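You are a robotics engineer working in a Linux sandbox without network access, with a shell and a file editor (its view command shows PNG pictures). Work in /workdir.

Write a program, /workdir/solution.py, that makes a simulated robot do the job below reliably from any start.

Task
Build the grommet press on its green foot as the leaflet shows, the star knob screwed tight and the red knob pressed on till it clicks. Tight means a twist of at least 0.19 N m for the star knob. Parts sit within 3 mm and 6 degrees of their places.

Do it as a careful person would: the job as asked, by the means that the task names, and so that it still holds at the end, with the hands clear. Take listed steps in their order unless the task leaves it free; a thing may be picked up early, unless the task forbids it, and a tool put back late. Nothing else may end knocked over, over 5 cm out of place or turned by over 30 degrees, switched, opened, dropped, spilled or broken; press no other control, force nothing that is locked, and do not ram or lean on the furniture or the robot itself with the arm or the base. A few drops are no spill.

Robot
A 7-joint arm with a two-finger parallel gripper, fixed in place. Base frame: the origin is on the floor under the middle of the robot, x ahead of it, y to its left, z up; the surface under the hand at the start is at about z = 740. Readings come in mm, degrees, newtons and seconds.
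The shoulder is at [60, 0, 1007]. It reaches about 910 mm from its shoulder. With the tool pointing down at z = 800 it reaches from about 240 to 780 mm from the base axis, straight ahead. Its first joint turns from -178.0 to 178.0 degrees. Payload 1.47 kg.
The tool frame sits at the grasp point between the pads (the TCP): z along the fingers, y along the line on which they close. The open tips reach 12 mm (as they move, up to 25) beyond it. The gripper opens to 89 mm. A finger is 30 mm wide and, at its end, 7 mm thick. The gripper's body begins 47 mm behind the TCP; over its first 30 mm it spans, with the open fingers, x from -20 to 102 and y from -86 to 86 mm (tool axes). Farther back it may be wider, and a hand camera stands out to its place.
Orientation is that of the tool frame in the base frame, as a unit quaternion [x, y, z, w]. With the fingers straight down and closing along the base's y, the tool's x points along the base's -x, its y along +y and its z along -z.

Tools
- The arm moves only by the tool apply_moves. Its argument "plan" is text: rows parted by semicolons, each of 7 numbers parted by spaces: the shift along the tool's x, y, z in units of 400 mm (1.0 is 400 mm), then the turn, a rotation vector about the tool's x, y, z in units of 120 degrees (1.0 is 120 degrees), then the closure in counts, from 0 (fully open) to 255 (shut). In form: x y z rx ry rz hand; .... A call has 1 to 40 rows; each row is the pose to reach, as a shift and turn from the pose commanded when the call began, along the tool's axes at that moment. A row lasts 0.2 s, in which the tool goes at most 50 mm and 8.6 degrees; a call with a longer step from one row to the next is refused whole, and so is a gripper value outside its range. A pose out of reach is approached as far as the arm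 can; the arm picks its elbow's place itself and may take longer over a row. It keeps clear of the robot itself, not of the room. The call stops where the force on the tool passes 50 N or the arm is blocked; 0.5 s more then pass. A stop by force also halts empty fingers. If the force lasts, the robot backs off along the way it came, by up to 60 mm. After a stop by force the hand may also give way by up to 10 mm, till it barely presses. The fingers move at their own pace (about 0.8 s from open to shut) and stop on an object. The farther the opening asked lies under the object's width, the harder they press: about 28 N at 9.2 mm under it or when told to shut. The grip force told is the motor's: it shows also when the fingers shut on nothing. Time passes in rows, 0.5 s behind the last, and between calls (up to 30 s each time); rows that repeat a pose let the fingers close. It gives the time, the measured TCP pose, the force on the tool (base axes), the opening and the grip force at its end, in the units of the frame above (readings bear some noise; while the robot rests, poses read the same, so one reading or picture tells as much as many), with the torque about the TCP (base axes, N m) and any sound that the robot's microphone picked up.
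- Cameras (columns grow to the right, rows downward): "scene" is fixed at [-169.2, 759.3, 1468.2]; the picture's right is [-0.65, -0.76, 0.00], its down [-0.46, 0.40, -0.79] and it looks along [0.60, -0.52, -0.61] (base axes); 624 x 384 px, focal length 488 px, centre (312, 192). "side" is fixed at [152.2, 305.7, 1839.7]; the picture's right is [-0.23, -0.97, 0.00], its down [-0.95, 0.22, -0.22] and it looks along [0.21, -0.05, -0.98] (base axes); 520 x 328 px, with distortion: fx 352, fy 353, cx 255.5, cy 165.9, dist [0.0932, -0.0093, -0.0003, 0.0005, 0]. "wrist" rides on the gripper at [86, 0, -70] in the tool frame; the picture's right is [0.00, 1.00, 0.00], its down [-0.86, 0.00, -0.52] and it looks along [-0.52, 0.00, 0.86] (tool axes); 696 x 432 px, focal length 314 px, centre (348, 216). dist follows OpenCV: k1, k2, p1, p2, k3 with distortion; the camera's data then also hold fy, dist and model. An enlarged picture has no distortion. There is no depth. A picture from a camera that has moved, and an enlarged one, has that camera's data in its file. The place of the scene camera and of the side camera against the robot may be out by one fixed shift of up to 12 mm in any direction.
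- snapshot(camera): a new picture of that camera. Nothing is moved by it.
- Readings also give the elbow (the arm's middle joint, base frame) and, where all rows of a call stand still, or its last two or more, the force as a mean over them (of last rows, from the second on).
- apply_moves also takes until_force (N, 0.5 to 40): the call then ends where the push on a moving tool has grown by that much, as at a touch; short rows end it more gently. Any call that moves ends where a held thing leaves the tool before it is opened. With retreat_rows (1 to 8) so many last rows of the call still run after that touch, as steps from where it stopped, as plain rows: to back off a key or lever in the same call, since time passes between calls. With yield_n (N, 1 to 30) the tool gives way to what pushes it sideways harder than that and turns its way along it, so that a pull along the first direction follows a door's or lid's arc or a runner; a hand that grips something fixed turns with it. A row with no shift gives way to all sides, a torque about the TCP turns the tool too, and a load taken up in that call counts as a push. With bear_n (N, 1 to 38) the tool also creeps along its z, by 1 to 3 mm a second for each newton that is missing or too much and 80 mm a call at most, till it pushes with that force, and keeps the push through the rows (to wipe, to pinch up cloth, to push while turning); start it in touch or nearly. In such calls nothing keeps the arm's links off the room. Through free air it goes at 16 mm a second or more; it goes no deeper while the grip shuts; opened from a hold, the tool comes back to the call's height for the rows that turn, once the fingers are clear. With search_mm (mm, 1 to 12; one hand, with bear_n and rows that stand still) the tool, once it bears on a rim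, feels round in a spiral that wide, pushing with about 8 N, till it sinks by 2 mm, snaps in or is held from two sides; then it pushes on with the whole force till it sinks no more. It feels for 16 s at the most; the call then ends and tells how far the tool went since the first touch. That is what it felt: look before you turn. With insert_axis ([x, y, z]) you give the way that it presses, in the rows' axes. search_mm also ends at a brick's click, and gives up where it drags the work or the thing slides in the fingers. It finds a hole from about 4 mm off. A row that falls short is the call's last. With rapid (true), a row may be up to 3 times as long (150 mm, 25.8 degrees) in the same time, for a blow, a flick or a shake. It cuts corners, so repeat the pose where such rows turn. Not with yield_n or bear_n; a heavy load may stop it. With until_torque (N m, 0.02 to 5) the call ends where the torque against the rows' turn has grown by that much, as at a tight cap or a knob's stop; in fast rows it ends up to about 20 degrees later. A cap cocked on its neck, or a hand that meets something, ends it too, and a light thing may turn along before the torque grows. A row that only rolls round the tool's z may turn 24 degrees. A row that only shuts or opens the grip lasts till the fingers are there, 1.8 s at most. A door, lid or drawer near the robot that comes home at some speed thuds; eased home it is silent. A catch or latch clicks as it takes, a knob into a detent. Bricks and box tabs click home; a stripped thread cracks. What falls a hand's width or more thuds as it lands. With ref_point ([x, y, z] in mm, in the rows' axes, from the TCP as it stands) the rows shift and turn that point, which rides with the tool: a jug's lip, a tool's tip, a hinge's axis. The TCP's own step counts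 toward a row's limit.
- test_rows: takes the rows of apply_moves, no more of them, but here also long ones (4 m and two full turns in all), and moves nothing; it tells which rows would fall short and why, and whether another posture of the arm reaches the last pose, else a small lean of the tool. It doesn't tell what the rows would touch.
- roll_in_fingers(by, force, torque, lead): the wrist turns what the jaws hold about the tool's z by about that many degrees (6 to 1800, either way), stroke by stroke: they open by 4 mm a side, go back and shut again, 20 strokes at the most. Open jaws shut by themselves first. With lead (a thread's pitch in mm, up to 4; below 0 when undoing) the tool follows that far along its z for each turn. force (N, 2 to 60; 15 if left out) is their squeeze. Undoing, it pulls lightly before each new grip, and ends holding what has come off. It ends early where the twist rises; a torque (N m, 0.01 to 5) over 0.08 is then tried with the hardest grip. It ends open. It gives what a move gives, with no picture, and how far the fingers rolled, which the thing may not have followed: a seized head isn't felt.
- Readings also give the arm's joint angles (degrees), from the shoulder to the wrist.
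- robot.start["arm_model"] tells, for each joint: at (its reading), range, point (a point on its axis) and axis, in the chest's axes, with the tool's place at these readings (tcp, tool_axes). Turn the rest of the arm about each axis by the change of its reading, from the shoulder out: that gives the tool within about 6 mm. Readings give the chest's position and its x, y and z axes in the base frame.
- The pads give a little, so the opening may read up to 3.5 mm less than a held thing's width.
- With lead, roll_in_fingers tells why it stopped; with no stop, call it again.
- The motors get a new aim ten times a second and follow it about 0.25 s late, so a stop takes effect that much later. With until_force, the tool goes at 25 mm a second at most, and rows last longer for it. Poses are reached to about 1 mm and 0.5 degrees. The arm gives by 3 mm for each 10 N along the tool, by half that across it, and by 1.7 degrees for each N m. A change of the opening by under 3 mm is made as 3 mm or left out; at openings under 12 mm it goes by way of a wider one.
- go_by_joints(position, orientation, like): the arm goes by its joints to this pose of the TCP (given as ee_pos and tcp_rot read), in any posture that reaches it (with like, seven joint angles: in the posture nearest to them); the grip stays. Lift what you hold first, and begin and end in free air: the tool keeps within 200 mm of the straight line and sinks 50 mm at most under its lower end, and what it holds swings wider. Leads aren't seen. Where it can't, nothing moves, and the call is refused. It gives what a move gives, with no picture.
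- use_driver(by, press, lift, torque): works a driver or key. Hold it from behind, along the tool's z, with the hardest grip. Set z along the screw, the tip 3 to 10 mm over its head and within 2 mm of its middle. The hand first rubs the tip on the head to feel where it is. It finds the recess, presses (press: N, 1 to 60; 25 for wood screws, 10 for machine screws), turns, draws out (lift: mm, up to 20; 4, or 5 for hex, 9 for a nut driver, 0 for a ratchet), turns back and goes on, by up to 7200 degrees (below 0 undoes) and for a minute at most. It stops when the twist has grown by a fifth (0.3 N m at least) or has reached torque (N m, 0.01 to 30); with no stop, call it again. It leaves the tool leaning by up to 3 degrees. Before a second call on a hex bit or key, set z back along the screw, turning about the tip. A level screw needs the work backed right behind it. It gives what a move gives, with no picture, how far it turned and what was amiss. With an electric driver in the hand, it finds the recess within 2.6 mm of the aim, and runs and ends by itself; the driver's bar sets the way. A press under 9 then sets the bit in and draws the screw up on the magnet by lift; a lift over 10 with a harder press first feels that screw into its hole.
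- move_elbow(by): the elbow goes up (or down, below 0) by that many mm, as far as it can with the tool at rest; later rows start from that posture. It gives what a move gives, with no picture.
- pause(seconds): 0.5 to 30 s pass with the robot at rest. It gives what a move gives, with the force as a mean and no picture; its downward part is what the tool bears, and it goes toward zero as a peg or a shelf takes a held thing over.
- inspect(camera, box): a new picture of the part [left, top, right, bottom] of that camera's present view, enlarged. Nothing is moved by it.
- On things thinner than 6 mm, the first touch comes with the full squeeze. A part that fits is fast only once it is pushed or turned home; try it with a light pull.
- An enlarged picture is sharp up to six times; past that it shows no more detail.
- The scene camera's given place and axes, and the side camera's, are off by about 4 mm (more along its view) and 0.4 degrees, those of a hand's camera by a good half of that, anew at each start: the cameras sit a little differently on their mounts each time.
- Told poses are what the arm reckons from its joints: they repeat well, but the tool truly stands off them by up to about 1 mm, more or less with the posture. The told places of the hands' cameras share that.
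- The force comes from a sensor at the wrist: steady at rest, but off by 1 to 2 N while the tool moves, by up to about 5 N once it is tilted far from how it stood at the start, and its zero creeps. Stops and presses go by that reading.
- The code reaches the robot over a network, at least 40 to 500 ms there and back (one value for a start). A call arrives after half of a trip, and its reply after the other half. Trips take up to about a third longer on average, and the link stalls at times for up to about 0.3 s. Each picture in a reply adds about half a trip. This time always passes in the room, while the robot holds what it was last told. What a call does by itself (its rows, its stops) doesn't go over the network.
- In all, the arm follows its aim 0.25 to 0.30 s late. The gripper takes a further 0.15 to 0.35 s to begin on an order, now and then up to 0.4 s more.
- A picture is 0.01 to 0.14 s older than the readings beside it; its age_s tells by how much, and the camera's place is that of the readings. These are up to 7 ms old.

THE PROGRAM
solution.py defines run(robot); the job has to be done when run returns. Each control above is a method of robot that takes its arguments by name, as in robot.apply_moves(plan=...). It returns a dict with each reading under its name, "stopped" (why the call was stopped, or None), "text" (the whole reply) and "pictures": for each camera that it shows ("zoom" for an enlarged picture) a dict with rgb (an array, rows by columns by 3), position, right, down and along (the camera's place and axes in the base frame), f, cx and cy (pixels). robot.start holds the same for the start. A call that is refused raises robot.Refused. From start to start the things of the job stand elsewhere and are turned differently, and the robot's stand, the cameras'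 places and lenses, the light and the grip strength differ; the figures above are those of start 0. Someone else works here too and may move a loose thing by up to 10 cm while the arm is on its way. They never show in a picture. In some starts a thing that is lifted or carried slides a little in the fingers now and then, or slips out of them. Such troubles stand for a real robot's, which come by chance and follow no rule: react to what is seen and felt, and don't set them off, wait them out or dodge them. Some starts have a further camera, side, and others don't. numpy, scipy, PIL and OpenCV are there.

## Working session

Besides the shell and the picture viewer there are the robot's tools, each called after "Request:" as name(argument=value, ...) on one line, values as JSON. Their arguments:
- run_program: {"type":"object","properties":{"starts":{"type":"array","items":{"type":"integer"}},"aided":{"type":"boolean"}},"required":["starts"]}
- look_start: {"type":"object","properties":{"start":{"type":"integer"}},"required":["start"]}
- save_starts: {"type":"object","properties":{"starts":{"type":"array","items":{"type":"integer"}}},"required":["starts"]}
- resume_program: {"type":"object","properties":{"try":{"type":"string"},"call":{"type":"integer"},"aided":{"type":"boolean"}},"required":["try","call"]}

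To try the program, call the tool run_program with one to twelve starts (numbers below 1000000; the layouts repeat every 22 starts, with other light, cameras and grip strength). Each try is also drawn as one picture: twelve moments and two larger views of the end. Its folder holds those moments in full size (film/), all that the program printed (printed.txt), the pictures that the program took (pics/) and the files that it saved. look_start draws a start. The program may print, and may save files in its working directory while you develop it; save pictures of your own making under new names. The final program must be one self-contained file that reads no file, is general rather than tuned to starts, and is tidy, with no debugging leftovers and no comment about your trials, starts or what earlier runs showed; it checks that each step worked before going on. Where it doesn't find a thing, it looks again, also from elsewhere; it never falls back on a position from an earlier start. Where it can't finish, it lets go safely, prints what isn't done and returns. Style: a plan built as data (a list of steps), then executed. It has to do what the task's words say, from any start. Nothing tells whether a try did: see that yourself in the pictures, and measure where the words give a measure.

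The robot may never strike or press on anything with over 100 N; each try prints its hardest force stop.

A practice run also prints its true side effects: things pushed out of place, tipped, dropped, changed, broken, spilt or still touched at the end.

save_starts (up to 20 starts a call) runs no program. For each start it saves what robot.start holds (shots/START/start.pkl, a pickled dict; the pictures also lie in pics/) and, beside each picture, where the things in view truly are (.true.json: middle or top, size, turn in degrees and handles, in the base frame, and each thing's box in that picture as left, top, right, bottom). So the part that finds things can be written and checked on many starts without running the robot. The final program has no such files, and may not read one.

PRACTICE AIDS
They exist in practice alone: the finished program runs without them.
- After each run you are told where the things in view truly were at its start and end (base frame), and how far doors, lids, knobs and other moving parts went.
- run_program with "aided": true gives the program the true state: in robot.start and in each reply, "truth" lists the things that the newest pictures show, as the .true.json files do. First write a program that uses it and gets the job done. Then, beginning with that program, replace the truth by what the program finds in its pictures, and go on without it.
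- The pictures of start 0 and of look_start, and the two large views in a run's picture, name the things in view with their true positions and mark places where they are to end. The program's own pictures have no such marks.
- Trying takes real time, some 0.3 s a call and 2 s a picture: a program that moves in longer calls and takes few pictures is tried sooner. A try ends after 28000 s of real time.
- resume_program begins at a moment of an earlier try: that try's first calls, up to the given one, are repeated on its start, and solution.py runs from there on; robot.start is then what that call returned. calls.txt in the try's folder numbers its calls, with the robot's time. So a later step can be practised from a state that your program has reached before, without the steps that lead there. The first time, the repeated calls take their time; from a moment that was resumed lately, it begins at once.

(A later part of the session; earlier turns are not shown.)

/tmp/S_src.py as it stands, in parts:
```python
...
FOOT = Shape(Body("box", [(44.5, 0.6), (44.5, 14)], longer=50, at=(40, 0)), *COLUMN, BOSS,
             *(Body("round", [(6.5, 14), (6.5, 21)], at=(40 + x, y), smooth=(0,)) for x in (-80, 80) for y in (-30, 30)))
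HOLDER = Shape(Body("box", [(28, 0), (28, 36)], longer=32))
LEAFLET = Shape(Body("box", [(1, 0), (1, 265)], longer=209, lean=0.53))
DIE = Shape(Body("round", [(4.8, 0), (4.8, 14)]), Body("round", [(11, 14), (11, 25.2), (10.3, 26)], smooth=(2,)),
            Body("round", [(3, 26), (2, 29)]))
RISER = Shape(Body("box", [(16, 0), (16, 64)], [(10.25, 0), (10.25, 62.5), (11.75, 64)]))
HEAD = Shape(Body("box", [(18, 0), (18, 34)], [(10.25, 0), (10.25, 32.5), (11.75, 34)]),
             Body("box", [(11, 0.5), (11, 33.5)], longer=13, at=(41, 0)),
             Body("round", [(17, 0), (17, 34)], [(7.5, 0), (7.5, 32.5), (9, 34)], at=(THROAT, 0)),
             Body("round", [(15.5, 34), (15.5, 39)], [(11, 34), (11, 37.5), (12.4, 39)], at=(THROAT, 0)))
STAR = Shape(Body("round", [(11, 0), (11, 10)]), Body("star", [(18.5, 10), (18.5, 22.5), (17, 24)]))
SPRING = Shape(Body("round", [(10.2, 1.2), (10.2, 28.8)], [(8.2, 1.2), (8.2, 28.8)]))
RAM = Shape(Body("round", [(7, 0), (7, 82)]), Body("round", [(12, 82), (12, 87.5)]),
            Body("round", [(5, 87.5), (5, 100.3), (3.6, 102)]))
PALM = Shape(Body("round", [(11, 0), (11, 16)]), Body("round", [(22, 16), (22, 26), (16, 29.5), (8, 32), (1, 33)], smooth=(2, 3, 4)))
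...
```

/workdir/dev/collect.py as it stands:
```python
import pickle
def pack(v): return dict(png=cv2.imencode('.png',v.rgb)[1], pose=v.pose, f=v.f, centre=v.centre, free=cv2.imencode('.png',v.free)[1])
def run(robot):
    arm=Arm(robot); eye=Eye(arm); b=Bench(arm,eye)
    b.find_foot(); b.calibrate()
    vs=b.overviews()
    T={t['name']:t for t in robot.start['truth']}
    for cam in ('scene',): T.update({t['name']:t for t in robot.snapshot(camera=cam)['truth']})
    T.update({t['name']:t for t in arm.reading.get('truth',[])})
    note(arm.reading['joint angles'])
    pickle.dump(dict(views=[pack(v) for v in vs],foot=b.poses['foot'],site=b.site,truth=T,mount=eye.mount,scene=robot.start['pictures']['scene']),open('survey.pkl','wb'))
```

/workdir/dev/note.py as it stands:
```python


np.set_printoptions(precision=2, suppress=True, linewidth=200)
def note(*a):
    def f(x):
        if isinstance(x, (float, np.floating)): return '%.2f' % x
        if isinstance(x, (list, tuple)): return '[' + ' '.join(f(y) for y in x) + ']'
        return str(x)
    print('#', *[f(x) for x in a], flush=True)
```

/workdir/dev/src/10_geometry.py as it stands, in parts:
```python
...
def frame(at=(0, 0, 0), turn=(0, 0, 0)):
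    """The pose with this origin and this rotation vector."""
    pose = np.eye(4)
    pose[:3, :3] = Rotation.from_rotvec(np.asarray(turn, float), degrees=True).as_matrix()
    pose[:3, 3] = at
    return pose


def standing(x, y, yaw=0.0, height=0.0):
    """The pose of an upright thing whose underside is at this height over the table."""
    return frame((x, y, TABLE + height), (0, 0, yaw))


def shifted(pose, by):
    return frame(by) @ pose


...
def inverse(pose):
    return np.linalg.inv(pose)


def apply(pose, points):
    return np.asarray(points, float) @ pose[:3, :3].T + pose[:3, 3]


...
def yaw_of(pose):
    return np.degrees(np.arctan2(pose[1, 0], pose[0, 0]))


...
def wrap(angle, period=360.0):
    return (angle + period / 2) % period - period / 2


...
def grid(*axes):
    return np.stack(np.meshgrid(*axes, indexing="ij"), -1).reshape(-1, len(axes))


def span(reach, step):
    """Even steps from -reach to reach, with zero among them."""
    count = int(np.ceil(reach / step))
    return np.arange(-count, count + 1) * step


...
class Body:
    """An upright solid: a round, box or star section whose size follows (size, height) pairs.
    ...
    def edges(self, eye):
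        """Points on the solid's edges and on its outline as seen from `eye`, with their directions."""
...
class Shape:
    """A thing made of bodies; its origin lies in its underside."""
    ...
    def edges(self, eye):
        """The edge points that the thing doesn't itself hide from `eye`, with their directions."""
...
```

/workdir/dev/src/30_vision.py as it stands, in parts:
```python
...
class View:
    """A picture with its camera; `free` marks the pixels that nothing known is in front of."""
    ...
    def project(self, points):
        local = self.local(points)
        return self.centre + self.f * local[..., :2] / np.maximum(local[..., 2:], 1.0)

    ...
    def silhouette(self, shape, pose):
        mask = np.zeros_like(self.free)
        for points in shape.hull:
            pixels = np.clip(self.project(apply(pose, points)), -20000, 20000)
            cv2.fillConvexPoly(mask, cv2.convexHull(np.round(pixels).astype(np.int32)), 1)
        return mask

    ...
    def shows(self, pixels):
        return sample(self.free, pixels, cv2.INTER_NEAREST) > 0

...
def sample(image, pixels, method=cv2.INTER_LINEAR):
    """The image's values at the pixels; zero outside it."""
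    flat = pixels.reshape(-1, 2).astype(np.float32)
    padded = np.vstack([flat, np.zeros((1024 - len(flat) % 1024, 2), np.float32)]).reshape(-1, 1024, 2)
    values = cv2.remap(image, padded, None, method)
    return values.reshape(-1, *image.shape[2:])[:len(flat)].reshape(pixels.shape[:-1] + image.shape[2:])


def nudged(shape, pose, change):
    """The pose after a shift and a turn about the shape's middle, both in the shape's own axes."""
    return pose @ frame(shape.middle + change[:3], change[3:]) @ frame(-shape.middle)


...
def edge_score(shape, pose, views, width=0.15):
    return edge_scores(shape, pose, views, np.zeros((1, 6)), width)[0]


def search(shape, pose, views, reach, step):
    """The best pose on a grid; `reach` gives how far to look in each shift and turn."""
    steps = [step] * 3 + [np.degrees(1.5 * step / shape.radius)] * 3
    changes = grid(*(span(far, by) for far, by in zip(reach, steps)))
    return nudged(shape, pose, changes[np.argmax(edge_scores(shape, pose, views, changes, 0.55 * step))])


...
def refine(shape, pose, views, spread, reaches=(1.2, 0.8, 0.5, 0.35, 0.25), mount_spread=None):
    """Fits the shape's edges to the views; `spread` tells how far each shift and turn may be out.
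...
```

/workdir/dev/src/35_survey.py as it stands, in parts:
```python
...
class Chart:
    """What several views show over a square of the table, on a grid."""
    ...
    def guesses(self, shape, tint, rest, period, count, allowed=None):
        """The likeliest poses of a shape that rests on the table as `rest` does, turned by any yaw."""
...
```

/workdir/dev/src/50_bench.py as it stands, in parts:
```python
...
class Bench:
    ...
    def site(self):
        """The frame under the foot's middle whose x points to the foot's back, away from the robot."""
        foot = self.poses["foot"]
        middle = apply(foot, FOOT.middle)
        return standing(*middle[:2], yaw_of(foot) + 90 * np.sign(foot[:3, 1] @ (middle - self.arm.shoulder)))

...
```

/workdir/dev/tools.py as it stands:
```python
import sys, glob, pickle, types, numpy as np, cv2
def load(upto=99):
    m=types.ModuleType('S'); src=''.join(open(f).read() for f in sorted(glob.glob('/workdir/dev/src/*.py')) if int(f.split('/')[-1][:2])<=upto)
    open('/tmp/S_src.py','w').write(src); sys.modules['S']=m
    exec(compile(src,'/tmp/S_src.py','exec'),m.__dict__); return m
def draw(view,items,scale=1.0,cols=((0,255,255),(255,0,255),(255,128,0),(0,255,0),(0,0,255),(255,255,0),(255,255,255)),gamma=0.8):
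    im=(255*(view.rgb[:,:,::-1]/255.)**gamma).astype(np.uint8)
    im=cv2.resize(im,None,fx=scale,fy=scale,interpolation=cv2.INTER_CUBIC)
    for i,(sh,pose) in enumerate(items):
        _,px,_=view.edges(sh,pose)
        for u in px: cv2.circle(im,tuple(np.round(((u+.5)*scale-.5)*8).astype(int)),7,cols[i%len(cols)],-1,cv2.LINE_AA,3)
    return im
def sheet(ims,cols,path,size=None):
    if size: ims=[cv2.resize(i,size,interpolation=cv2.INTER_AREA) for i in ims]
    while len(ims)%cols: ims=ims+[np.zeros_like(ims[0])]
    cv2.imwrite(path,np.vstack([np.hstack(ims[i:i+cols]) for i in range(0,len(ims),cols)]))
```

Request:
run_program(starts=[0,1,2,3,4,5,6,7,8,9,10,11], aided=true)

```text
start 0: the program ran to its end; ended at 43 s after 21 calls; force stops 0; side effects: none; picture: runs/007_start0/film.png
truly, at the start (base frame, mm): brass die middle [521.0, 407.0, 776.0], turned -98.0 degrees; square riser middle [589.0, 91.0, 772.0], turned 113.0 degrees; press head middle [583.0, -85.0, 759.0], turned 104.0 degrees; return spring middle [350.0, 275.0, 755.0], turned -145.0 degrees; steel ram middle [529.0, 466.0, 796.0], turned -98.0 degrees; star knob middle [434.0, 106.0, 752.0], turned 88.0 degrees; palm knob middle [356.0, 577.0, 756.0], turned -90.0 degrees
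truly, at the end (base frame, mm): brass die middle [521.0, 407.0, 776.0], turned -98.0 degrees; square riser middle [589.0, 91.0, 772.0], turned 113.0 degrees; press head middle [583.0, -85.0, 759.0], turned 104.0 degrees; return spring middle [350.0, 275.0, 755.0], turned -145.0 degrees; steel ram middle [529.0, 466.0, 796.0], turned -98.0 degrees; star knob middle [434.0, 106.0, 752.0], turned 88.0 degrees; palm knob middle [356.0, 577.0, 756.0], turned -90.0 degrees; die holder middle [525.0, 436.0, 758.0], turned -98.0 degrees; leaflet middle [732.0, 298.0, 873.0], turned -90.0 degrees
# foot [0.78 0.40]
# calibrate [520.77 190.37 740.  ] 90.25 [ 0.24 -2.35  3.28] [-0.    0.02  0.01] [0.73 0.76 0.75 0.71] [[-0.39  0.49 -4.19] [ 0.41 -0.01 -4.23] [ 0.38 -0.34 -4.06] [-0.4  -0.13 -3.54]]
# [148.40 8.50 -108.40 101.00 8.10 81.70 -106.60]

start 1: the program ran to its end; ended at 42 s after 21 calls; force stops 0; side effects: none; picture: runs/007_start1/film.png
truly, at the start (base frame, mm): brass die middle [491.0, 333.0, 776.0], turned -112.0 degrees; square riser middle [552.0, -25.0, 772.0], turned 172.0 degrees; press head middle [657.0, 33.0, 759.0], turned 6.0 degrees; return spring middle [669.0, 295.0, 755.0], turned 41.0 degrees; steel ram middle [514.0, 388.0, 796.0], turned -112.0 degrees; star knob middle [781.0, 20.0, 752.0], turned -105.0 degrees; palm knob middle [578.0, 555.0, 756.0], turned 17.0 degrees
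truly, at the end (base frame, mm): brass die middle [491.0, 333.0, 776.0], turned -112.0 degrees; square riser middle [552.0, -25.0, 772.0], turned 172.0 degrees; press head middle [657.0, 33.0, 759.0], turned 6.0 degrees; return spring middle [669.0, 295.0, 755.0], turned 41.0 degrees; steel ram middle [514.0, 388.0, 796.0], turned -112.0 degrees; star knob middle [781.0, 20.0, 752.0], turned -105.0 degrees; palm knob middle [578.0, 555.0, 756.0], turned 17.0 degrees; die holder middle [503.0, 361.0, 758.0], turned -112.0 degrees; leaflet middle [832.0, 290.0, 873.0], turned -90.0 degrees
truly, parts that move: light switch rocker turns from -7 (shut) to 7 (open) degrees: 7 at the start, 7 to 7 on the way, 7 at the end
# foot [0.77 0.40]
# calibrate [620.29 140.98 740.  ] 89.92 [-0.21 -1.79  1.58] [ 0.04 -0.15 -0.14] [0.65 0.77 0.73 0.71] [[-1.45 -0.66 -2.67] [-0.15  1.16 -2.19] [ 1.25  0.44 -1.65] [ 0.35 -0.94 -3.11]]
# [54.10 7.50 -22.60 90.30 2.80 82.80 -113.70]

start 2: the program ran to its end; ended at 37 s after 21 calls; force stops 0; side effects: none; picture: runs/007_start2/film.png
truly, at the start (base frame, mm): brass die middle [612.0, -132.0, 776.0], turned -110.0 degrees; square riser middle [294.0, -248.0, 772.0], turned -59.0 degrees; press head middle [453.0, -375.0, 759.0], turned 39.0 degrees; return spring middle [546.0, -17.0, 755.0], turned 91.0 degrees; steel ram middle [633.0, -75.0, 796.0], turned -110.0 degrees; star knob middle [269.0, -425.0, 752.0], turned -74.0 degrees; palm knob middle [589.0, -230.0, 757.0], turned -171.0 degrees; leaflet middle [658.0, -373.0, 873.0], turned -135.0 degrees; light switch rocker middle [767.0, -413.0, 1193.0], turned to 7.0 degrees (shut -7.0, open 7.0)
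truly, at the end (base frame, mm): brass die middle [612.0, -132.0, 776.0], turned -110.0 degrees; square riser middle [294.0, -248.0, 772.0], turned -59.0 degrees; press head middle [453.0, -375.0, 759.0], turned 39.0 degrees; return spring middle [546.0, -17.0, 755.0], turned 91.0 degrees; steel ram middle [633.0, -75.0, 796.0], turned -110.0 degrees; star knob middle [269.0, -425.0, 752.0], turned -74.0 degrees; palm knob middle [589.0, -230.0, 757.0], turned -171.0 degrees; leaflet middle [658.0, -373.0, 873.0], turned -135.0 degrees; die holder middle [623.0, -103.0, 758.0], turned -110.0 degrees
truly, parts that move: light switch rocker turns from -7 (shut) to 7 (open) degrees: 7 at the start, 7 to 7 on the way, 7 at the end
# foot [0.78 0.43]
# calibrate [ 467.35 -268.93  740.  ] 45.10 [-0.35 -0.56  0.1 ] [ 0.02 -0.15 -0.11] [0.75 0.78 0.81 0.76] [[-0.18 -0.96 -1.  ] [ 1.07 -0.26  0.09] [ 0.26  1.26 -0.46] [-1.16 -0.03 -0.68]]
# [-61.60 -26.40 17.40 122.20 7.80 83.30 142.90]

start 3: the program ran to its end; ended at 37 s after 21 calls; force stops 0; side effects: none; picture: runs/007_start3/film.png
truly, at the start (base frame, mm): brass die middle [499.0, 253.0, 776.0], turned -126.0 degrees; square riser middle [457.0, -200.0, 772.0], turned -94.0 degrees; press head middle [540.0, -118.0, 759.0], turned -96.0 degrees; return spring middle [603.0, 195.0, 755.0], turned 18.0 degrees; steel ram middle [534.0, 301.0, 796.0], turned -126.0 degrees; star knob middle [618.0, -150.0, 752.0], turned -2.0 degrees; palm knob middle [452.0, 440.0, 756.0], turned 72.0 degrees; die holder middle [516.0, 277.0, 758.0], turned -126.0 degrees; leaflet middle [744.0, 130.0, 873.0], turned -90.0 degrees
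truly, at the end (base frame, mm): brass die middle [499.0, 253.0, 776.0], turned -126.0 degrees; square riser middle [457.0, -200.0, 772.0], turned -94.0 degrees; press head middle [540.0, -118.0, 759.0], turned -96.0 degrees; return spring middle [603.0, 195.0, 755.0], turned 18.0 degrees; steel ram middle [534.0, 301.0, 796.0], turned -126.0 degrees; star knob middle [618.0, -150.0, 752.0], turned -2.0 degrees; palm knob middle [452.0, 440.0, 756.0], turned 72.0 degrees; die holder middle [516.0, 277.0, 758.0], turned -126.0 degrees; leaflet middle [744.0, 130.0, 873.0], turned -90.0 degrees
truly, parts that move: light switch rocker turns from -7 (shut) to 7 (open) degrees: 7 at the start, 7 to 7 on the way, 7 at the end
# foot [0.76 0.40]
# calibrate [519.63  39.46 740.  ] 89.92 [-1.55  0.17  3.71] [-0.11 -0.11 -0.09] [0.75 0.79 0.74 0.73] [[ 0.84 -3.24 -3.09] [-2.98 -0.78 -2.96] [-0.77  3.15 -2.39] [ 2.92  0.88 -2.89]]
# [74.90 -25.80 -36.30 117.70 -15.00 83.80 -101.90]

start 4: the program ran to its end; ended at 37 s after 21 calls; force stops 0; side effects: none; picture: runs/007_start4/film.png
truly, at the start (base frame, mm): brass die middle [554.0, 379.0, 776.0], turned -103.0 degrees; square riser middle [556.0, 294.0, 772.0], turned 155.0 degrees; press head middle [502.0, 36.0, 759.0], turned 82.0 degrees; return spring middle [661.0, -8.0, 755.0], turned 97.0 degrees; steel ram middle [567.0, 438.0, 796.0], turned -103.0 degrees; star knob middle [499.0, 229.0, 752.0], turned 50.0 degrees; palm knob middle [459.0, 447.0, 756.0], turned 94.0 degrees; die holder middle [561.0, 408.0, 758.0], turned -103.0 degrees
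truly, at the end (base frame, mm): brass die middle [554.0, 379.0, 776.0], turned -103.0 degrees; square riser middle [556.0, 294.0, 772.0], turned 155.0 degrees; press head middle [502.0, 36.0, 759.0], turned 82.0 degrees; return spring middle [661.0, -8.0, 755.0], turned 97.0 degrees; steel ram middle [567.0, 438.0, 796.0], turned -103.0 degrees; star knob middle [499.0, 229.0, 752.0], turned 50.0 degrees; palm knob middle [459.0, 447.0, 756.0], turned 94.0 degrees; die holder middle [561.0, 408.0, 758.0], turned -103.0 degrees; leaflet middle [821.0, 217.0, 873.0], turned -96.0 degrees
truly, parts that move: light switch rocker turns from -7 (shut) to 7 (open) degrees: 7 at the start, 7 to 7 on the way, 7 at the end
# foot [0.75 0.38]
# calibrate [620.11 140.56 740.  ] 89.89 [ 0.69 -1.31  2.83] [ 0.   -0.13 -0.08] [0.70 0.75 0.68 0.65] [[ 0.15  0.01 -2.99] [ 0.18 -0.56 -3.  ] [-0.37  0.11 -2.43] [ 0.04  0.44 -3.55]]
# [61.00 8.40 -30.60 89.70 4.30 83.20 -114.60]

start 5: the program ran to its end; ended at 53 s after 23 calls; force stops 0; side effects: none; picture: runs/007_start5/film.png
truly, at the start (base frame, mm): brass die middle [354.0, 250.0, 776.0], turned -125.0 degrees; square riser middle [292.0, -164.0, 772.0], turned -31.0 degrees; press head middle [382.0, -36.0, 759.0], turned 139.0 degrees; return spring middle [288.0, 54.0, 755.0], turned -122.0 degrees; steel ram middle [389.0, 300.0, 796.0], turned -125.0 degrees; star knob middle [482.0, -244.0, 752.0], turned -112.0 degrees; palm knob middle [319.0, 421.0, 756.0], turned -81.0 degrees; leaflet middle [639.0, 92.0, 873.0], turned -83.0 degrees; light switch rocker middle [785.0, 150.0, 1193.0], turned to 7.0 degrees (shut -7.0, open 7.0)
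truly, at the end (base frame, mm): brass die middle [354.0, 250.0, 776.0], turned -125.0 degrees; square riser middle [292.0, -164.0, 772.0], turned -31.0 degrees; press head middle [382.0, -36.0, 759.0], turned 139.0 degrees; return spring middle [288.0, 54.0, 755.0], turned -122.0 degrees; steel ram middle [389.0, 300.0, 796.0], turned -125.0 degrees; star knob middle [482.0, -244.0, 752.0], turned -112.0 degrees; palm knob middle [319.0, 421.0, 756.0], turned -81.0 degrees; die holder middle [371.0, 275.0, 758.0], turned -125.0 degrees; leaflet middle [639.0, 92.0, 873.0], turned -83.0 degrees
truly, parts that move: light switch rocker turns from -7 (shut) to 7 (open) degrees: 7 at the start, 7 to 7 on the way, 7 at the end
# foot [0.75 0.42]
# calibrate [470.31  39.6  740.  ] 90.35 [0.72 0.36 0.56] [-0.21  0.04  0.02] [0.71 0.78 0.75 0.74] [[ 1.83  0.19 -0.73] [-0.16 -1.76 -0.32] [-1.44  0.12  0.37] [-0.23  1.46  0.74]]
# [42.40 -28.80 -7.20 125.40 -3.50 83.00 -109.00]

start 6: the program ran to its end; ended at 51 s after 23 calls; force stops 0; side effects: none; picture: runs/007_start6/film.png
truly, at the start (base frame, mm): brass die middle [458.0, 414.0, 776.0], turned -77.0 degrees; square riser middle [588.0, 257.0, 772.0], turned 98.0 degrees; press head middle [673.0, -67.0, 759.0], turned -156.0 degrees; return spring middle [500.0, 571.0, 755.0], turned 32.0 degrees; steel ram middle [445.0, 473.0, 796.0], turned -77.0 degrees; star knob middle [544.0, 55.0, 752.0], turned 64.0 degrees; palm knob middle [343.0, 437.0, 756.0], turned -149.0 degrees
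truly, at the end (base frame, mm): brass die middle [458.0, 414.0, 776.0], turned -77.0 degrees; square riser middle [588.0, 257.0, 772.0], turned 98.0 degrees; press head middle [673.0, -67.0, 759.0], turned -156.0 degrees; return spring middle [500.0, 571.0, 755.0], turned 32.0 degrees; steel ram middle [445.0, 473.0, 796.0], turned -77.0 degrees; star knob middle [544.0, 55.0, 752.0], turned 64.0 degrees; palm knob middle [343.0, 437.0, 756.0], turned -149.0 degrees; die holder middle [452.0, 443.0, 758.0], turned -77.0 degrees; leaflet middle [744.0, 280.0, 873.0], turned -90.0 degrees
truly, parts that move: light switch rocker turns from -7 (shut) to 7 (open) degrees: 7 at the start, 7 to 7 on the way, 7 at the end
# foot [0.73 0.40]
# calibrate [519.95 191.64 740.  ] 89.80 [ 0.55 -0.99  1.74] [ 0.22 -0.01 -0.  ] [0.69 0.77 0.71 0.68] [[-0.61  0.49 -1.88] [ 0.63  0.59 -2.05] [ 0.6  -1.01 -2.45] [-0.62 -0.08 -3.72]]
# [16.40 -2.00 28.40 100.30 0.90 81.70 -100.00]

start 7: the program ran to its end; ended at 40 s after 21 calls; force stops 0; side effects: none; picture: runs/007_start7/film.png
truly, at the start (base frame, mm): brass die middle [470.0, 235.0, 776.0], turned -114.0 degrees; square riser middle [543.0, -76.0, 772.0], turned 29.0 degrees; press head middle [369.0, -54.0, 759.0], turned -9.0 degrees; return spring middle [580.0, 229.0, 755.0], turned 66.0 degrees; steel ram middle [494.0, 290.0, 796.0], turned -114.0 degrees; star knob middle [460.0, -131.0, 752.0], turned 63.0 degrees; palm knob middle [387.0, 170.0, 756.0], turned -174.0 degrees
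truly, at the end (base frame, mm): brass die middle [470.0, 235.0, 776.0], turned -114.0 degrees; square riser middle [543.0, -76.0, 772.0], turned 29.0 degrees; press head middle [369.0, -54.0, 759.0], turned -9.0 degrees; return spring middle [580.0, 229.0, 755.0], turned 66.0 degrees; steel ram middle [494.0, 290.0, 796.0], turned -114.0 degrees; star knob middle [460.0, -131.0, 752.0], turned 63.0 degrees; palm knob middle [387.0, 170.0, 756.0], turned -174.0 degrees; die holder middle [482.0, 263.0, 758.0], turned -114.0 degrees; leaflet middle [744.0, 130.0, 873.0], turned -90.0 degrees
truly, parts that move: light switch rocker turns from -7 (shut) to 7 (open) degrees: 7 at the start, 7 to 7 on the way, 7 at the end
# foot [0.77 0.41]
# calibrate [519.87  39.83 740.  ] 89.94 [ 0.23 -1.03 -3.88] [-0.15  0.03  0.01] [0.75 0.80 0.76 0.72] [[-1.6   1.55  2.95] [1.66 1.7  2.91] [ 1.8  -1.47  2.98] [-1.86 -1.79  3.28]]
# [149.80 30.90 -135.00 117.50 20.90 85.90 -136.40]

start 8: the program ran to its end; ended at 45 s after 21 calls; force stops 0; side effects: none; picture: runs/007_start8/film.png
truly, at the start (base frame, mm): brass die middle [549.0, 282.0, 776.0], turned -113.0 degrees; square riser middle [516.0, -284.0, 772.0], turned 18.0 degrees; press head middle [518.0, -100.0, 759.0], turned -1.0 degrees; return spring middle [461.0, 206.0, 755.0], turned -161.0 degrees; steel ram middle [572.0, 338.0, 796.0], turned -113.0 degrees; star knob middle [462.0, -198.0, 752.0], turned -27.0 degrees; palm knob middle [389.0, 173.0, 756.0], turned -28.0 degrees; die holder middle [561.0, 310.0, 758.0], turned -113.0 degrees
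truly, at the end (base frame, mm): brass die middle [549.0, 282.0, 776.0], turned -113.0 degrees; square riser middle [516.0, -284.0, 772.0], turned 18.0 degrees; press head middle [518.0, -100.0, 759.0], turned -1.0 degrees; return spring middle [461.0, 206.0, 755.0], turned -161.0 degrees; steel ram middle [572.0, 338.0, 796.0], turned -113.0 degrees; star knob middle [462.0, -198.0, 752.0], turned -27.0 degrees; palm knob middle [389.0, 173.0, 756.0], turned -28.0 degrees; die holder middle [561.0, 310.0, 758.0], turned -113.0 degrees; leaflet middle [729.0, 130.0, 873.0], turned -89.0 degrees
truly, parts that move: light switch rocker turns from -7 (shut) to 7 (open) degrees: 7 at the start, 7 to 7 on the way, 7 at the end
# foot [0.72 0.38]
# calibrate [519.05  39.88 740.  ] 90.05 [-1.27 -0.09  0.77] [-0.   -0.09 -0.07] [0.70 0.75 0.69 0.69] [[-0.72 -1.75 -0.91] [-1.54  0.75 -0.66] [ 0.82  1.55 -0.29] [ 1.45 -0.55 -0.83]]
# [51.30 -21.30 -18.10 118.80 -7.10 81.70 -109.90]

start 9: the program ran to its end; ended at 38 s after 21 calls; force stops 0; side effects: none; picture: runs/007_start9/film.png
truly, at the start (base frame, mm): brass die middle [636.0, 271.0, 776.0], turned -63.0 degrees; square riser middle [479.0, 8.0, 772.0], turned 119.0 degrees; press head middle [623.0, -148.0, 759.0], turned -142.0 degrees; return spring middle [493.0, 265.0, 755.0], turned -71.0 degrees; steel ram middle [609.0, 325.0, 796.0], turned -63.0 degrees; star knob middle [517.0, -128.0, 752.0], turned -125.0 degrees; palm knob middle [460.0, 103.0, 756.0], turned -125.0 degrees
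truly, at the end (base frame, mm): brass die middle [636.0, 271.0, 776.0], turned -63.0 degrees; square riser middle [479.0, 8.0, 772.0], turned 119.0 degrees; press head middle [623.0, -148.0, 759.0], turned -142.0 degrees; return spring middle [493.0, 265.0, 755.0], turned -71.0 degrees; steel ram middle [609.0, 325.0, 796.0], turned -63.0 degrees; star knob middle [517.0, -128.0, 752.0], turned -125.0 degrees; palm knob middle [460.0, 103.0, 756.0], turned -125.0 degrees; die holder middle [622.0, 298.0, 758.0], turned -63.0 degrees; leaflet middle [794.0, 180.0, 873.0], turned -90.0 degrees
# foot [0.75 0.39]
# calibrate [570.04  89.83 740.  ] 89.95 [-0.82 -0.88  5.03] [-0.18  0.06  0.04] [0.74 0.78 0.73 0.71] [[ 2.1  -1.46 -4.63] [-1.88 -1.91 -4.78] [-1.64  1.89 -4.37] [ 1.42  1.48 -3.18]]
# [90.50 -12.10 -52.90 105.90 -9.90 81.40 -105.40]

start 10: the program ran to its end; ended at 35 s after 21 calls; force stops 0; side effects: none; picture: runs/007_start10/film.png
truly, at the start (base frame, mm): brass die middle [596.0, 317.0, 776.0], turned -62.0 degrees; square riser middle [526.0, 154.0, 772.0], turned 1.0 degrees; press head middle [665.0, -10.0, 759.0], turned -150.0 degrees; return spring middle [709.0, 149.0, 755.0], turned -35.0 degrees; steel ram middle [568.0, 370.0, 796.0], turned -62.0 degrees; star knob middle [478.0, -23.0, 752.0], turned -7.0 degrees; palm knob middle [710.0, 222.0, 756.0], turned 1.0 degrees
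truly, at the end (base frame, mm): brass die middle [596.0, 317.0, 776.0], turned -62.0 degrees; square riser middle [526.0, 154.0, 772.0], turned 1.0 degrees; press head middle [665.0, -10.0, 759.0], turned -150.0 degrees; return spring middle [709.0, 149.0, 755.0], turned -35.0 degrees; steel ram middle [568.0, 370.0, 796.0], turned -62.0 degrees; star knob middle [478.0, -23.0, 752.0], turned -7.0 degrees; palm knob middle [710.0, 222.0, 756.0], turned 1.0 degrees; die holder middle [582.0, 344.0, 758.0], turned -62.0 degrees; leaflet middle [844.0, 180.0, 873.0], turned -90.0 degrees
truly, parts that move: light switch rocker turns from -7 (shut) to 7 (open) degrees: 7 at the start, 7 to 7 on the way, 7 at the end
# foot [0.80 0.43]
# calibrate [618.94  90.48 740.  ] 89.88 [1.03 0.2  2.44] [-0.06  0.14  0.11] [0.74 0.79 0.77 0.74] [[ 2.22  0.74 -2.29] [ 0.55 -2.35 -2.21] [-2.28 -0.46 -2.52] [-0.49  2.07 -0.9 ]]
# [146.40 -63.20 -64.00 91.00 -60.50 112.50 -75.20]

start 11: the program ran to its end; ended at 48 s after 23 calls; force stops 0; side effects: none; picture: runs/007_start11/film.png
truly, at the start (base frame, mm): brass die middle [673.0, 347.0, 776.0], turned -96.0 degrees; square riser middle [496.0, 128.0, 772.0], turned -41.0 degrees; press head middle [621.0, -52.0, 759.0], turned 168.0 degrees; return spring middle [458.0, 540.0, 755.0], turned 30.0 degrees; steel ram middle [679.0, 406.0, 796.0], turned -96.0 degrees; star knob middle [456.0, -88.0, 752.0], turned -52.0 degrees; palm knob middle [459.0, 242.0, 756.0], turned -102.0 degrees
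truly, at the end (base frame, mm): brass die middle [673.0, 347.0, 776.0], turned -96.0 degrees; square riser middle [496.0, 128.0, 772.0], turned -41.0 degrees; press head middle [621.0, -52.0, 759.0], turned 168.0 degrees; return spring middle [458.0, 540.0, 755.0], turned 30.0 degrees; steel ram middle [679.0, 406.0, 796.0], turned -96.0 degrees; star knob middle [456.0, -88.0, 752.0], turned -52.0 degrees; palm knob middle [459.0, 242.0, 756.0], turned -102.0 degrees; die holder middle [676.0, 377.0, 758.0], turned -96.0 degrees; leaflet middle [827.0, 215.0, 873.0], turned -90.0 degrees
truly, parts that move: light switch rocker turns from -7 (shut) to 7 (open) degrees: 7 at the start, 7 to 7 on the way, 7 at the end
# foot [0.76 0.41]
# calibrate [619.48 140.16 740.  ] 89.86 [ 0.5   0.17 -0.28] [-0.06  0.05  0.04] [0.70 0.76 0.72 0.67] [[0.65 0.54 0.44] [ 0.48 -0.41  0.34] [-0.55 -0.6   0.4 ] [-0.58  0.47  0.81]]
# [11.60 7.70 23.70 89.80 -3.20 83.20 -109.40]
```

```bash
cd /workdir/dev
cat >> tools.py <<'EOF'
def unpack(S,d):
    P=d['pose']; v=S.View(dict(rgb=cv2.imdecode(d['png'],1),f=d['f'],cx=d['centre'][0]+.5,cy=d['centre'][1]+.5,position=P[:3,3],right=P[:3,0],down=P[:3,1],along=P[:3,2]))
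    v.free=cv2.imdecode(d['free'],0); return v
EOF
cat > t6.py <<'EOF'
from tools import *
S=load(50); from S import *
from t2 import ringfit
S=load(50); from S import *
np.set_printoptions(precision=2,suppress=True,linewidth=170)
d=pickle.load(open('/workdir/runs/007_start3/survey.pkl','rb')); vs=[unpack(S,v) for v in d['views']]
t=d['truth']['leaflet']; L=standing(t['centre'][0],t['centre'][1],t['yaw'])@frame((0,-96.5,0))
ims=[]
for v in vs:
    im=draw(v,[(LEAFLET,L),(FOOT,d['foot'])]); im[v.free==0]//=2; ims.append(im)
sheet(ims,2,'/workdir/tmp/a.png')
EOF
python3 t6.py
```

```text
(no output)
```

View /workdir/tmp/a.png

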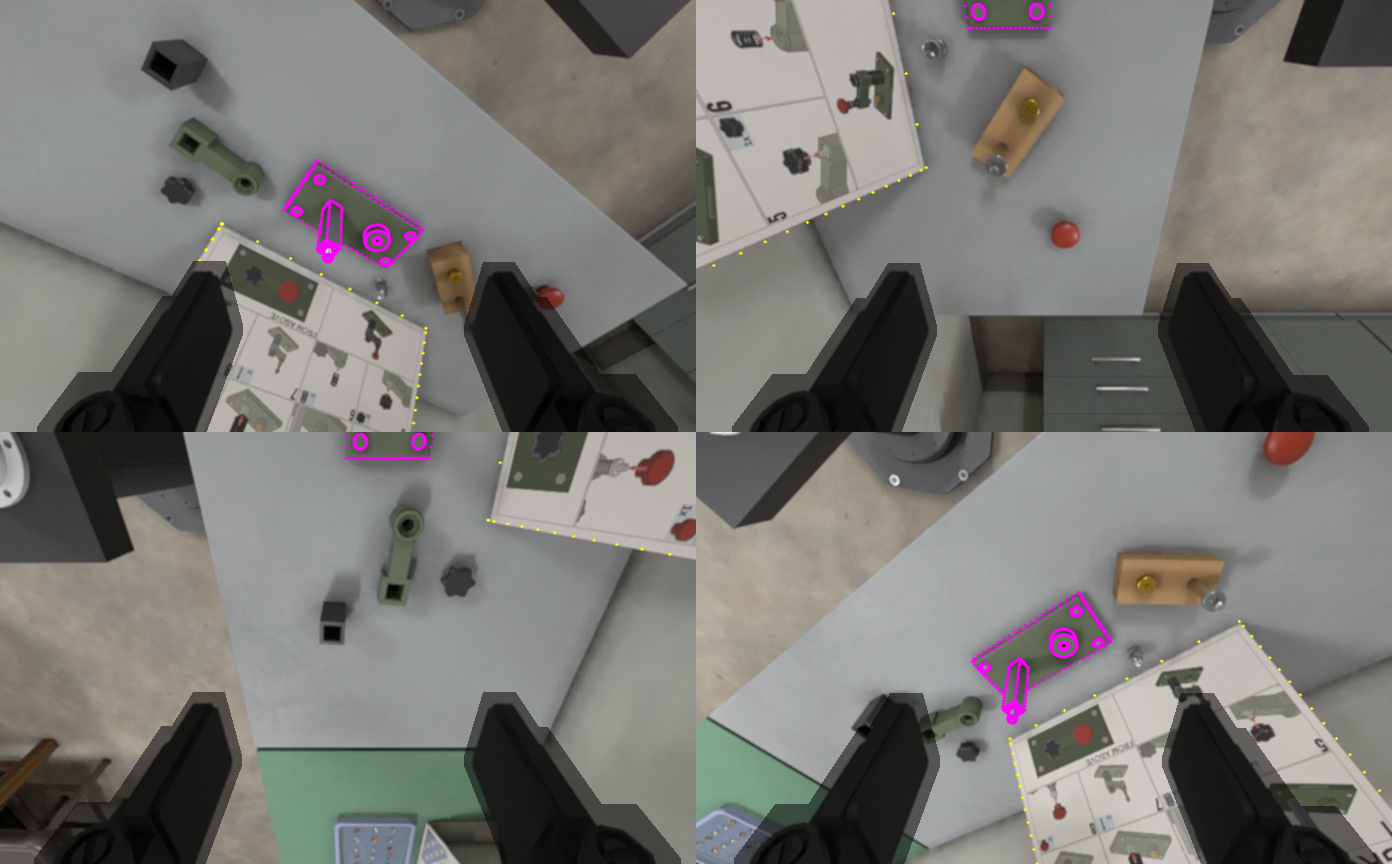

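```bash
cd /workdir/dev; cat >> src/35_survey.py <<'EOF'

    def likeness(self, shape, pose, tint):
        """The share of the shape's picture that has the tint."""
        total = count = 0.0
        for view, maps in zip(self.views, self.tints):
            inside = (view.silhouette(shape, pose) & view.free) > 0
            total, count = total + maps[tint][inside].sum(), count + inside.sum()
        return total / max(count, 20)

    def fitted(self, shape, pose, turns):
        """The pose slid and turned on its ground until the edges fit."""
        pose = search(shape, pose, self.views, (6, 6, 0, 0, 0, 9 if turns else 0), 1.5)
        return refine(shape, pose, self.views, (2, 2, 0, 0, 0, 3 if turns else 0), (2.5, 2, 1.5))

    def cover(self, shape, pose):
        for view in self.views:
            view.cover(shape, pose, 2.0)

    def leaflet(self, site):
        """The leaflet's pose behind the foot, by the step from paper to ground along its lower edges."""
        slope = LEAFLET.bodies[0].lean
        rim = [((x, 8 * slope, 8), (x, -8, 0)) for x in np.linspace(-200, 200, 21)]
        rim += [((203 * side, z * slope, z), (218 * side, z * slope, z)) for side in (-1, 1) for z in range(10, 190, 15)]
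        shifts, best = grid(np.arange(50, 300, 6.0), span(300, 8), [0.0]), (-1, None)
        for turn in span(24, 2):
            pose = site @ frame(turn=(0, 0, turn - 90))
            points = apply(pose, rim) + (shifts @ site[:3, :3].T)[:, None, None]
            score = 0.0
            for view, maps in zip(self.views, self.tints):
                pixels = view.project(points)
                paper = sample(maps["paper"], pixels)
                score = score + ((paper[..., 0] - paper[..., 1]) * view.shows(pixels).all(2)).sum(1)
            if score.max() > best[0]:
                best = score.max(), shifted(pose, site[:3, :3] @ shifts[score.argmax()])
        note("leaflet", best[0])
        return refine(LEAFLET, best[1], self.views, (4, 4, 0, 0, 0, 1), (5, 3, 2))
EOF
cat > t6.py <<'EOF'
from tools import *
import time
S=load(50); from S import *
exec(open('note.py').read()); S.note=note
import glob
for f in sorted(glob.glob('/workdir/runs/007_start*/survey.pkl'),key=lambda s:int(s.split('start')[1].split('/')[0])):
    d=pickle.load(open(f,'rb')); vs=[unpack(S,v) for v in d['views']]; T=d['truth']; site=d['site']; t0=time.time()
    print(f.split('/')[3]); ch=Chart(vs,site[:3,3],620); L=ch.leaflet(site)
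    sc=[]
    for lean in (.48,.5,.53,.56,.58,.6):
        sh=Shape(Body("box", [(1, 0), (1, 265)], longer=209, lean=lean)); sc.append(edge_score(sh,refine(sh,L,vs,(4,4,0,0,0,1),(4,3,2)),vs,1))
    note('leaflet',apply(L,[0,96.5,0]),yaw_of(L),T.get('leaflet',{}).get('centre'),sc)
    def allowed(c):
        s=apply(inverse(site),c); l=apply(inverse(L),c)
        return (np.abs(s[...,0])<290)&(np.abs(s[...,1])<620)&~((np.abs(l[...,0])<210)&(l[...,1]>0))
    ch.cover(FOOT,d['foot'])
    for n,sh,tint,per in (('die holder',HOLDER,'wood',180),('palm knob',PALM,'red',0),('press head',HEAD,'green',180),('square riser',RISER,'black',90),('star knob',STAR,'black',60),('return spring',SPRING,'steel',0)):
        if n=='return spring': ch.cover(LEAFLET,L)
        g=ch.guesses(sh,tint,frame(-sh.middle*[1,1,0]),per,4,allowed)
        if n=='press head': g+=[(s,nudged(sh,p,np.array([0,0,0,0,0,180.]))) for s,p in g]
        r=[]
        for s,p in g:
            p=ch.fitted(sh,p,per); r.append((s,edge_score(sh,p,vs,.8),ch.likeness(sh,p,tint),p))
        r.sort(key=lambda x:-x[0]-x[1]); p=r[0][3]
        c=T[n]['centre'] if n in T else (np.array(T['brass die']['centre'])+T['steel ram']['centre'])/2
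        y=T[n if n in T else 'brass die']['yaw']+(180 if n=='press head' else 0)
        note('  ',n[:8],apply(p,sh.middle)[:2]-c[:2],wrap(yaw_of(p)-y,360 if n=='press head' else per) if per else 0,[x[:3] for x in r[:3]])
        if n=='die holder':
            e=[apply(p,(x,0,0)) for x in(-30,30)]; e.sort(key=lambda q:np.linalg.norm(q[:2]-T['brass die']['centre'][:2]))
            note('     die',[(ch.likeness(DIE,standing(*q[:2],0,22),'brass'),edge_score(DIE,standing(*q[:2],0,22),vs,.8),edge_score(RAM,standing(*q[:2],0,5),vs,.8)) for q in e])
            ch.cover(RAM,standing(*e[1][:2],0,5))
        ch.cover(sh,p)
    print('   time %.1f'%(time.time()-t0))
EOF
python3 t6.py > ../tmp/t6.txt; grep -E "leaflet" ../tmp/t6.txt | cut -c1-120| paste - - | cut -c1-130; for k in "die hold" "  die \[" "palm" "press" "square" "star k" "return"; do grep "$k" ../tmp/t6.txt | cut -c1-100; done; grep time ../tmp/t6.txt | head -2
```

```text
# leaflet 94.44	# leaflet [732.4  299.62 740.  ] -91.41 [732.00 298.00 873.00] [0.65 0.69 0.71 0.71 0.68 0.65]
# leaflet 109.31	# leaflet [832.78 290.7  740.  ] -90.25 [832.00 290.00 873.00] [0.59 0.64 0.71 0.74 0.73 0.69]
# leaflet 112.96	# leaflet [ 658.37 -371.76  740.  ] -134.97 [658.00 -373.00 873.00] [0.60 0.68 0.78 0.81 0.82 0.81]
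# leaflet 95.26	# leaflet [743.8  130.14 740.  ] -91.99 [744.00 130.00 873.00] [0.69 0.70 0.73 0.72 0.69 0.64]
# leaflet 106.29	# leaflet [821.05 216.25 740.  ] -96.15 [821.00 217.00 873.00] [0.60 0.67 0.74 0.73 0.73 0.71]
# leaflet 114.84	# leaflet [640.18  93.28 740.  ] -81.94 [639.00 92.00 873.00] [0.70 0.77 0.84 0.81 0.77 0.68]
# leaflet 109.96	# leaflet [745.5  279.58 740.  ] -90.25 [744.00 280.00 873.00] [0.73 0.77 0.79 0.77 0.75 0.70]
# leaflet 109.09	# leaflet [745.54 129.16 740.  ] -90.10 [744.00 130.00 873.00] [0.72 0.75 0.80 0.75 0.73 0.74]
# leaflet 102.69	# leaflet [731.12 129.21 740.  ] -89.51 [729.00 130.00 873.00] [0.69 0.73 0.75 0.75 0.70 0.63]
# leaflet 100.79	# leaflet [794.15 181.29 740.  ] -92.04 [794.00 180.00 873.00] [0.65 0.70 0.72 0.71 0.68 0.65]
# leaflet 100.68	# leaflet [843.48 180.51 740.  ] -92.08 [844.00 180.00 873.00] [0.71 0.74 0.77 0.79 0.74 0.67]
# leaflet 92.16	# leaflet [831.45 215.98 740.  ] -92.06 [827.00 215.00 873.00] [0.69 0.70 0.68 0.63 0.59 0.53]
#    die hold [0.24 0.55] 0.41 [[0.76 0.75 0.89] [0.55 0.43 0.78] [0.51 0.39 0.72]]
#    die hold [1.17 0.9 ] -0.58 [[0.84 0.78 0.86] [0.64 0.47 0.73] [0.58 0.44 0.74]]
#    die hold [ 0.13 -0.  ] -0.19 [[0.75 0.81 0.85] [0.47 0.44 0.69] [0.44 0.43 0.74]]
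#    die hold [ 0.33 -1.36] 0.14 [[0.85 0.74 0.88] [0.64 0.43 0.77] [0.59 0.43 0.74]]
#    die hold [0.7  0.62] 0.48 [[0.85 0.68 0.88] [0.63 0.41 0.68] [0.56 0.43 0.75]]
#    die hold [-0.26 -0.35] 0.02 [[0.83 0.74 0.87] [0.63 0.45 0.74] [0.52 0.45 0.74]]
#    die hold [-0.27  1.22] -0.05 [[0.79 0.75 0.88] [0.57 0.39 0.71] [0.49 0.44 0.74]]
#    die hold [ 0.42 -0.8 ] 0.59 [[0.83 0.74 0.87] [0.63 0.43 0.73] [0.54 0.44 0.74]]
#    die hold [-1.93 -0.85] 0.26 [[0.80 0.73 0.90] [0.57 0.39 0.77] [0.58 0.36 0.67]]
#    die hold [-0.06 -0.99] 0.23 [[0.73 0.77 0.88] [0.43 0.39 0.74] [0.45 0.37 0.73]]
#    die hold [-0.65 -0.22] -0.05 [[0.79 0.79 0.87] [0.50 0.42 0.74] [0.48 0.38 0.72]]
#    die hold [-0.34 -0.34] -0.16 [[0.67 0.75 0.91] [0.46 0.46 0.80] [0.35 0.48 0.50]]
#      die [[0.73 0.56 0.21] [0.00 0.36 0.46]]
#      die [[0.80 0.54 0.20] [0.00 0.29 0.52]]
#      die [[0.76 0.62 0.18] [0.00 0.36 0.55]]
#      die [[0.71 0.53 0.27] [0.00 0.38 0.48]]
#      die [[0.76 0.52 0.14] [0.00 0.34 0.56]]
#      die [[0.75 0.49 0.17] [0.00 0.39 0.48]]
#      die [[0.74 0.51 0.18] [0.00 0.33 0.48]]
#      die [[0.80 0.53 0.25] [0.00 0.38 0.51]]
#      die [[0.77 0.55 0.20] [0.00 0.28 0.39]]
#      die [[0.73 0.58 0.18] [0.00 0.37 0.44]]
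#      die [[0.77 0.60 0.20] [0.00 0.38 0.54]]
#      die [[0.70 0.55 0.22] [0.00 0.33 0.43]]
#    palm kno [-0.46  0.63] 0 [[0.67 0.84 0.67] [0.42 0.63 0.64] [0.24 0.42 0.46]]
#    palm kno [2.03 3.28] 0 [[0.74 0.82 0.78] [0.43 0.53 0.68] [0.27 0.32 0.66]]
#    palm kno [ 0.71 -0.08] 0 [[0.70 0.89 0.85] [0.26 0.35 0.56] [0.24 0.34 0.60]]
#    palm kno [ 0.07 -0.45] 0 [[0.69 0.84 0.78] [0.43 0.61 0.76] [0.27 0.40 0.62]]
#    palm kno [0.79 1.16] 0 [[0.64 0.83 0.78] [0.39 0.43 0.69] [0.21 0.31 0.58]]
#    palm kno [-2.07  0.65] 0 [[0.68 0.83 0.70] [0.43 0.68 0.67] [0.24 0.41 0.46]]
#    palm kno [-0.07  2.26] 0 [[0.73 0.81 0.78] [0.40 0.38 0.69] [0.24 0.38 0.68]]
#    palm kno [-0.15 -0.61] 0 [[0.67 0.86 0.77] [0.27 0.35 0.56] [0.23 0.36 0.64]]
#    palm kno [-0.87  0.01] 0 [[0.68 0.84 0.80] [0.27 0.31 0.60] [0.28 0.30 0.57]]
#    palm kno [-0.58 -0.22] 0 [[0.69 0.87 0.74] [0.29 0.47 0.56] [0.20 0.44 0.56]]
#    palm kno [-0.63 -0.86] 0 [[0.63 0.86 0.79] [0.43 0.58 0.72] [0.34 0.50 0.69]]
#    palm kno [0.09 0.91] 0 [[0.73 0.85 0.75] [0.37 0.46 0.60] [0.23 0.33 0.56]]
#    press he [1.45 1.02] -0.24 [[0.66 0.76 0.91] [0.66 0.60 0.87] [0.54 0.34 0.81]]
#    press he [1.7  0.33] -0.24 [[0.69 0.69 0.92] [0.69 0.50 0.84] [0.43 0.30 0.69]]
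#    press he [0.37 0.68] -0.05 [[0.68 0.75 0.91] [0.68 0.53 0.85] [0.35 0.40 0.75]]
#    press he [ 0.02 -2.06] -1.14 [[0.72 0.72 0.89] [0.72 0.59 0.83] [0.41 0.35 0.27]]
#    press he [0.8  0.45] 0.17 [[0.79 0.72 0.86] [0.79 0.52 0.81] [0.45 0.36 0.63]]
#    press he [-0.23 -0.24] 0.56 [[0.78 0.72 0.87] [0.78 0.53 0.82] [0.53 0.29 0.64]]
#    press he [-1.41  0.6 ] 0.40 [[0.58 0.64 0.90] [0.58 0.51 0.87] [0.37 0.23 0.40]]
#    press he [-0.15 -1.06] 0.49 [[0.78 0.75 0.89] [0.78 0.53 0.82] [0.47 0.29 0.57]]
#    press he [-1.45 -0.14] -0.55 [[0.71 0.69 0.91] [0.71 0.49 0.82] [0.46 0.26 0.58]]
#    press he [-0.53 -0.49] -1.19 [[0.67 0.70 0.90] [0.67 0.58 0.87] [0.37 0.34 0.27]]
#    press he [-2.69  0.09] -0.62 [[0.77 0.73 0.89] [0.77 0.58 0.85] [0.40 0.39 0.62]]
#    press he [-0.9   0.22] 0.19 [[0.73 0.65 0.89] [0.73 0.52 0.85] [0.51 0.28 0.72]]
#    square r [0.93 1.  ] -0.18 [[0.66 0.82 0.84] [0.66 0.29 0.55] [0.35 0.31 0.52]]
#    square r [1.3 0.8] -0.31 [[0.71 0.81 0.84] [0.39 0.28 0.73] [0.41 0.22 0.44]]
#    square r [ 0.47 -0.02] -0.39 [[0.73 0.84 0.80] [0.47 0.24 0.42] [0.36 0.26 0.79]]
#    square r [ 0.23 -1.82] -14.54 [[0.65 0.63 0.82] [0.42 0.56 0.72] [0.41 0.33 0.61]]
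#    square r [0.28 0.61] 1.63 [[0.73 0.75 0.88] [0.63 0.28 0.55] [0.37 0.27 0.59]]
#    square r [ 2.09 -0.52] 0.11 [[0.64 0.84 0.81] [0.43 0.65 0.77] [0.50 0.27 0.45]]
#    square r [0.31 0.02] 10.39 [[0.63 0.68 0.91] [0.54 0.26 0.45] [0.33 0.34 0.85]]
#    square r [-0.2  -0.14] 0.96 [[0.73 0.83 0.85] [0.55 0.34 0.41] [0.40 0.34 0.45]]
#    square r [-1.05 -0.16] 0.41 [[0.66 0.83 0.88] [0.45 0.45 0.76] [0.41 0.33 0.53]]
#    square r [-0.46 -0.57] -0.34 [[0.77 0.82 0.83] [0.52 0.32 0.43] [0.41 0.33 0.65]]
#    square r [0.14 0.06] -20.19 [[0.65 0.56 0.82] [0.59 0.29 0.47] [0.38 0.34 0.65]]
#    square r [-0.62  0.19] -0.89 [[0.76 0.79 0.84] [0.47 0.36 0.67] [0.43 0.37 0.56]]
#    star kno [ 0.94 -0.28] -0.98 [[0.93 0.80 0.84] [0.47 0.35 0.75] [0.34 0.34 0.78]]
#    star kno [ 1.6 -0.2] -0.24 [[0.84 0.69 0.85] [0.48 0.32 0.56] [0.41 0.32 0.38]]
#    star kno [ 0.3 -0.4] 0.18 [[0.80 0.75 0.75] [0.52 0.34 0.85] [0.33 0.33 0.82]]
#    star kno [-0.95 -1.35] 1.19 [[0.89 0.71 0.85] [0.49 0.36 0.78] [0.40 0.40 0.48]]
#    star kno [0.85 0.39] 0.59 [[0.96 0.72 0.84] [0.40 0.36 0.55] [0.36 0.32 0.45]]
#    star kno [ 0.68 -0.07] 2.03 [[0.92 0.76 0.85] [0.47 0.36 0.55] [0.36 0.27 0.74]]
#    star kno [-0.61  1.09] 0.52 [[0.90 0.72 0.84] [0.51 0.35 0.58] [0.36 0.26 0.77]]
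#    star kno [ 0.51 -0.87] 1.65 [[0.76 0.77 0.69] [0.57 0.33 0.61] [0.51 0.25 0.71]]
#    star kno [-1.55  0.12] 0.88 [[0.80 0.70 0.74] [0.50 0.34 0.64] [0.47 0.25 0.75]]
#    star kno [ 0.34 -0.59] 0.22 [[0.82 0.74 0.73] [0.48 0.35 0.61] [0.37 0.28 0.84]]
#    star kno [-2.01  0.76] -1.56 [[0.80 0.82 0.75] [0.46 0.33 0.54] [0.35 0.27 0.90]]
#    star kno [-0.58  1.6 ] -1.30 [[0.79 0.64 0.74] [0.40 0.31 0.60] [0.49 0.22 0.74]]
#    return s [0.76 0.44] 0 [[0.79 0.54 0.74] [0.54 0.39 0.49] [0.47 0.28 0.51]]
#    return s [2.48 0.77] 0 [[0.59 0.50 0.77] [0.52 0.34 0.54] [0.51 0.32 0.33]]
#    return s [-0.59  0.23] 0 [[0.67 0.63 0.78] [0.45 0.43 0.59] [0.46 0.35 0.59]]
#    return s [-0.61 -1.45] 0 [[0.56 0.46 0.61] [0.55 0.43 0.52] [0.49 0.25 0.48]]
#    return s [-0.02 -0.6 ] 0 [[0.61 0.51 0.76] [0.52 0.38 0.52] [0.46 0.31 0.51]]
#    return s [ 0.76 -1.37] 0 [[0.81 0.53 0.76] [0.54 0.38 0.50] [0.52 0.28 0.50]]
#    return s [0.97 1.5 ] 0 [[0.52 0.52 0.60] [0.54 0.36 0.50] [0.45 0.34 0.51]]
#    return s [ 0.32 -0.69] 0 [[0.68 0.54 0.80] [0.54 0.25 0.49] [0.50 0.28 0.50]]
#    return s [-1.63 -1.28] 0 [[0.74 0.58 0.83] [0.52 0.30 0.51] [0.52 0.27 0.59]]
#    return s [-0.69 -1.83] 0 [[0.63 0.56 0.60] [0.54 0.38 0.52] [0.53 0.29 0.50]]
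#    return s [-0.34 -0.77] 0 [[0.64 0.57 0.77] [0.54 0.38 0.53] [0.52 0.41 0.61]]
#    return s [ 2.03 -1.94] 0 [[0.50 0.48 0.60] [0.51 0.35 0.51] [0.46 0.30 0.38]]
   time 6.2
   time 6.6
```

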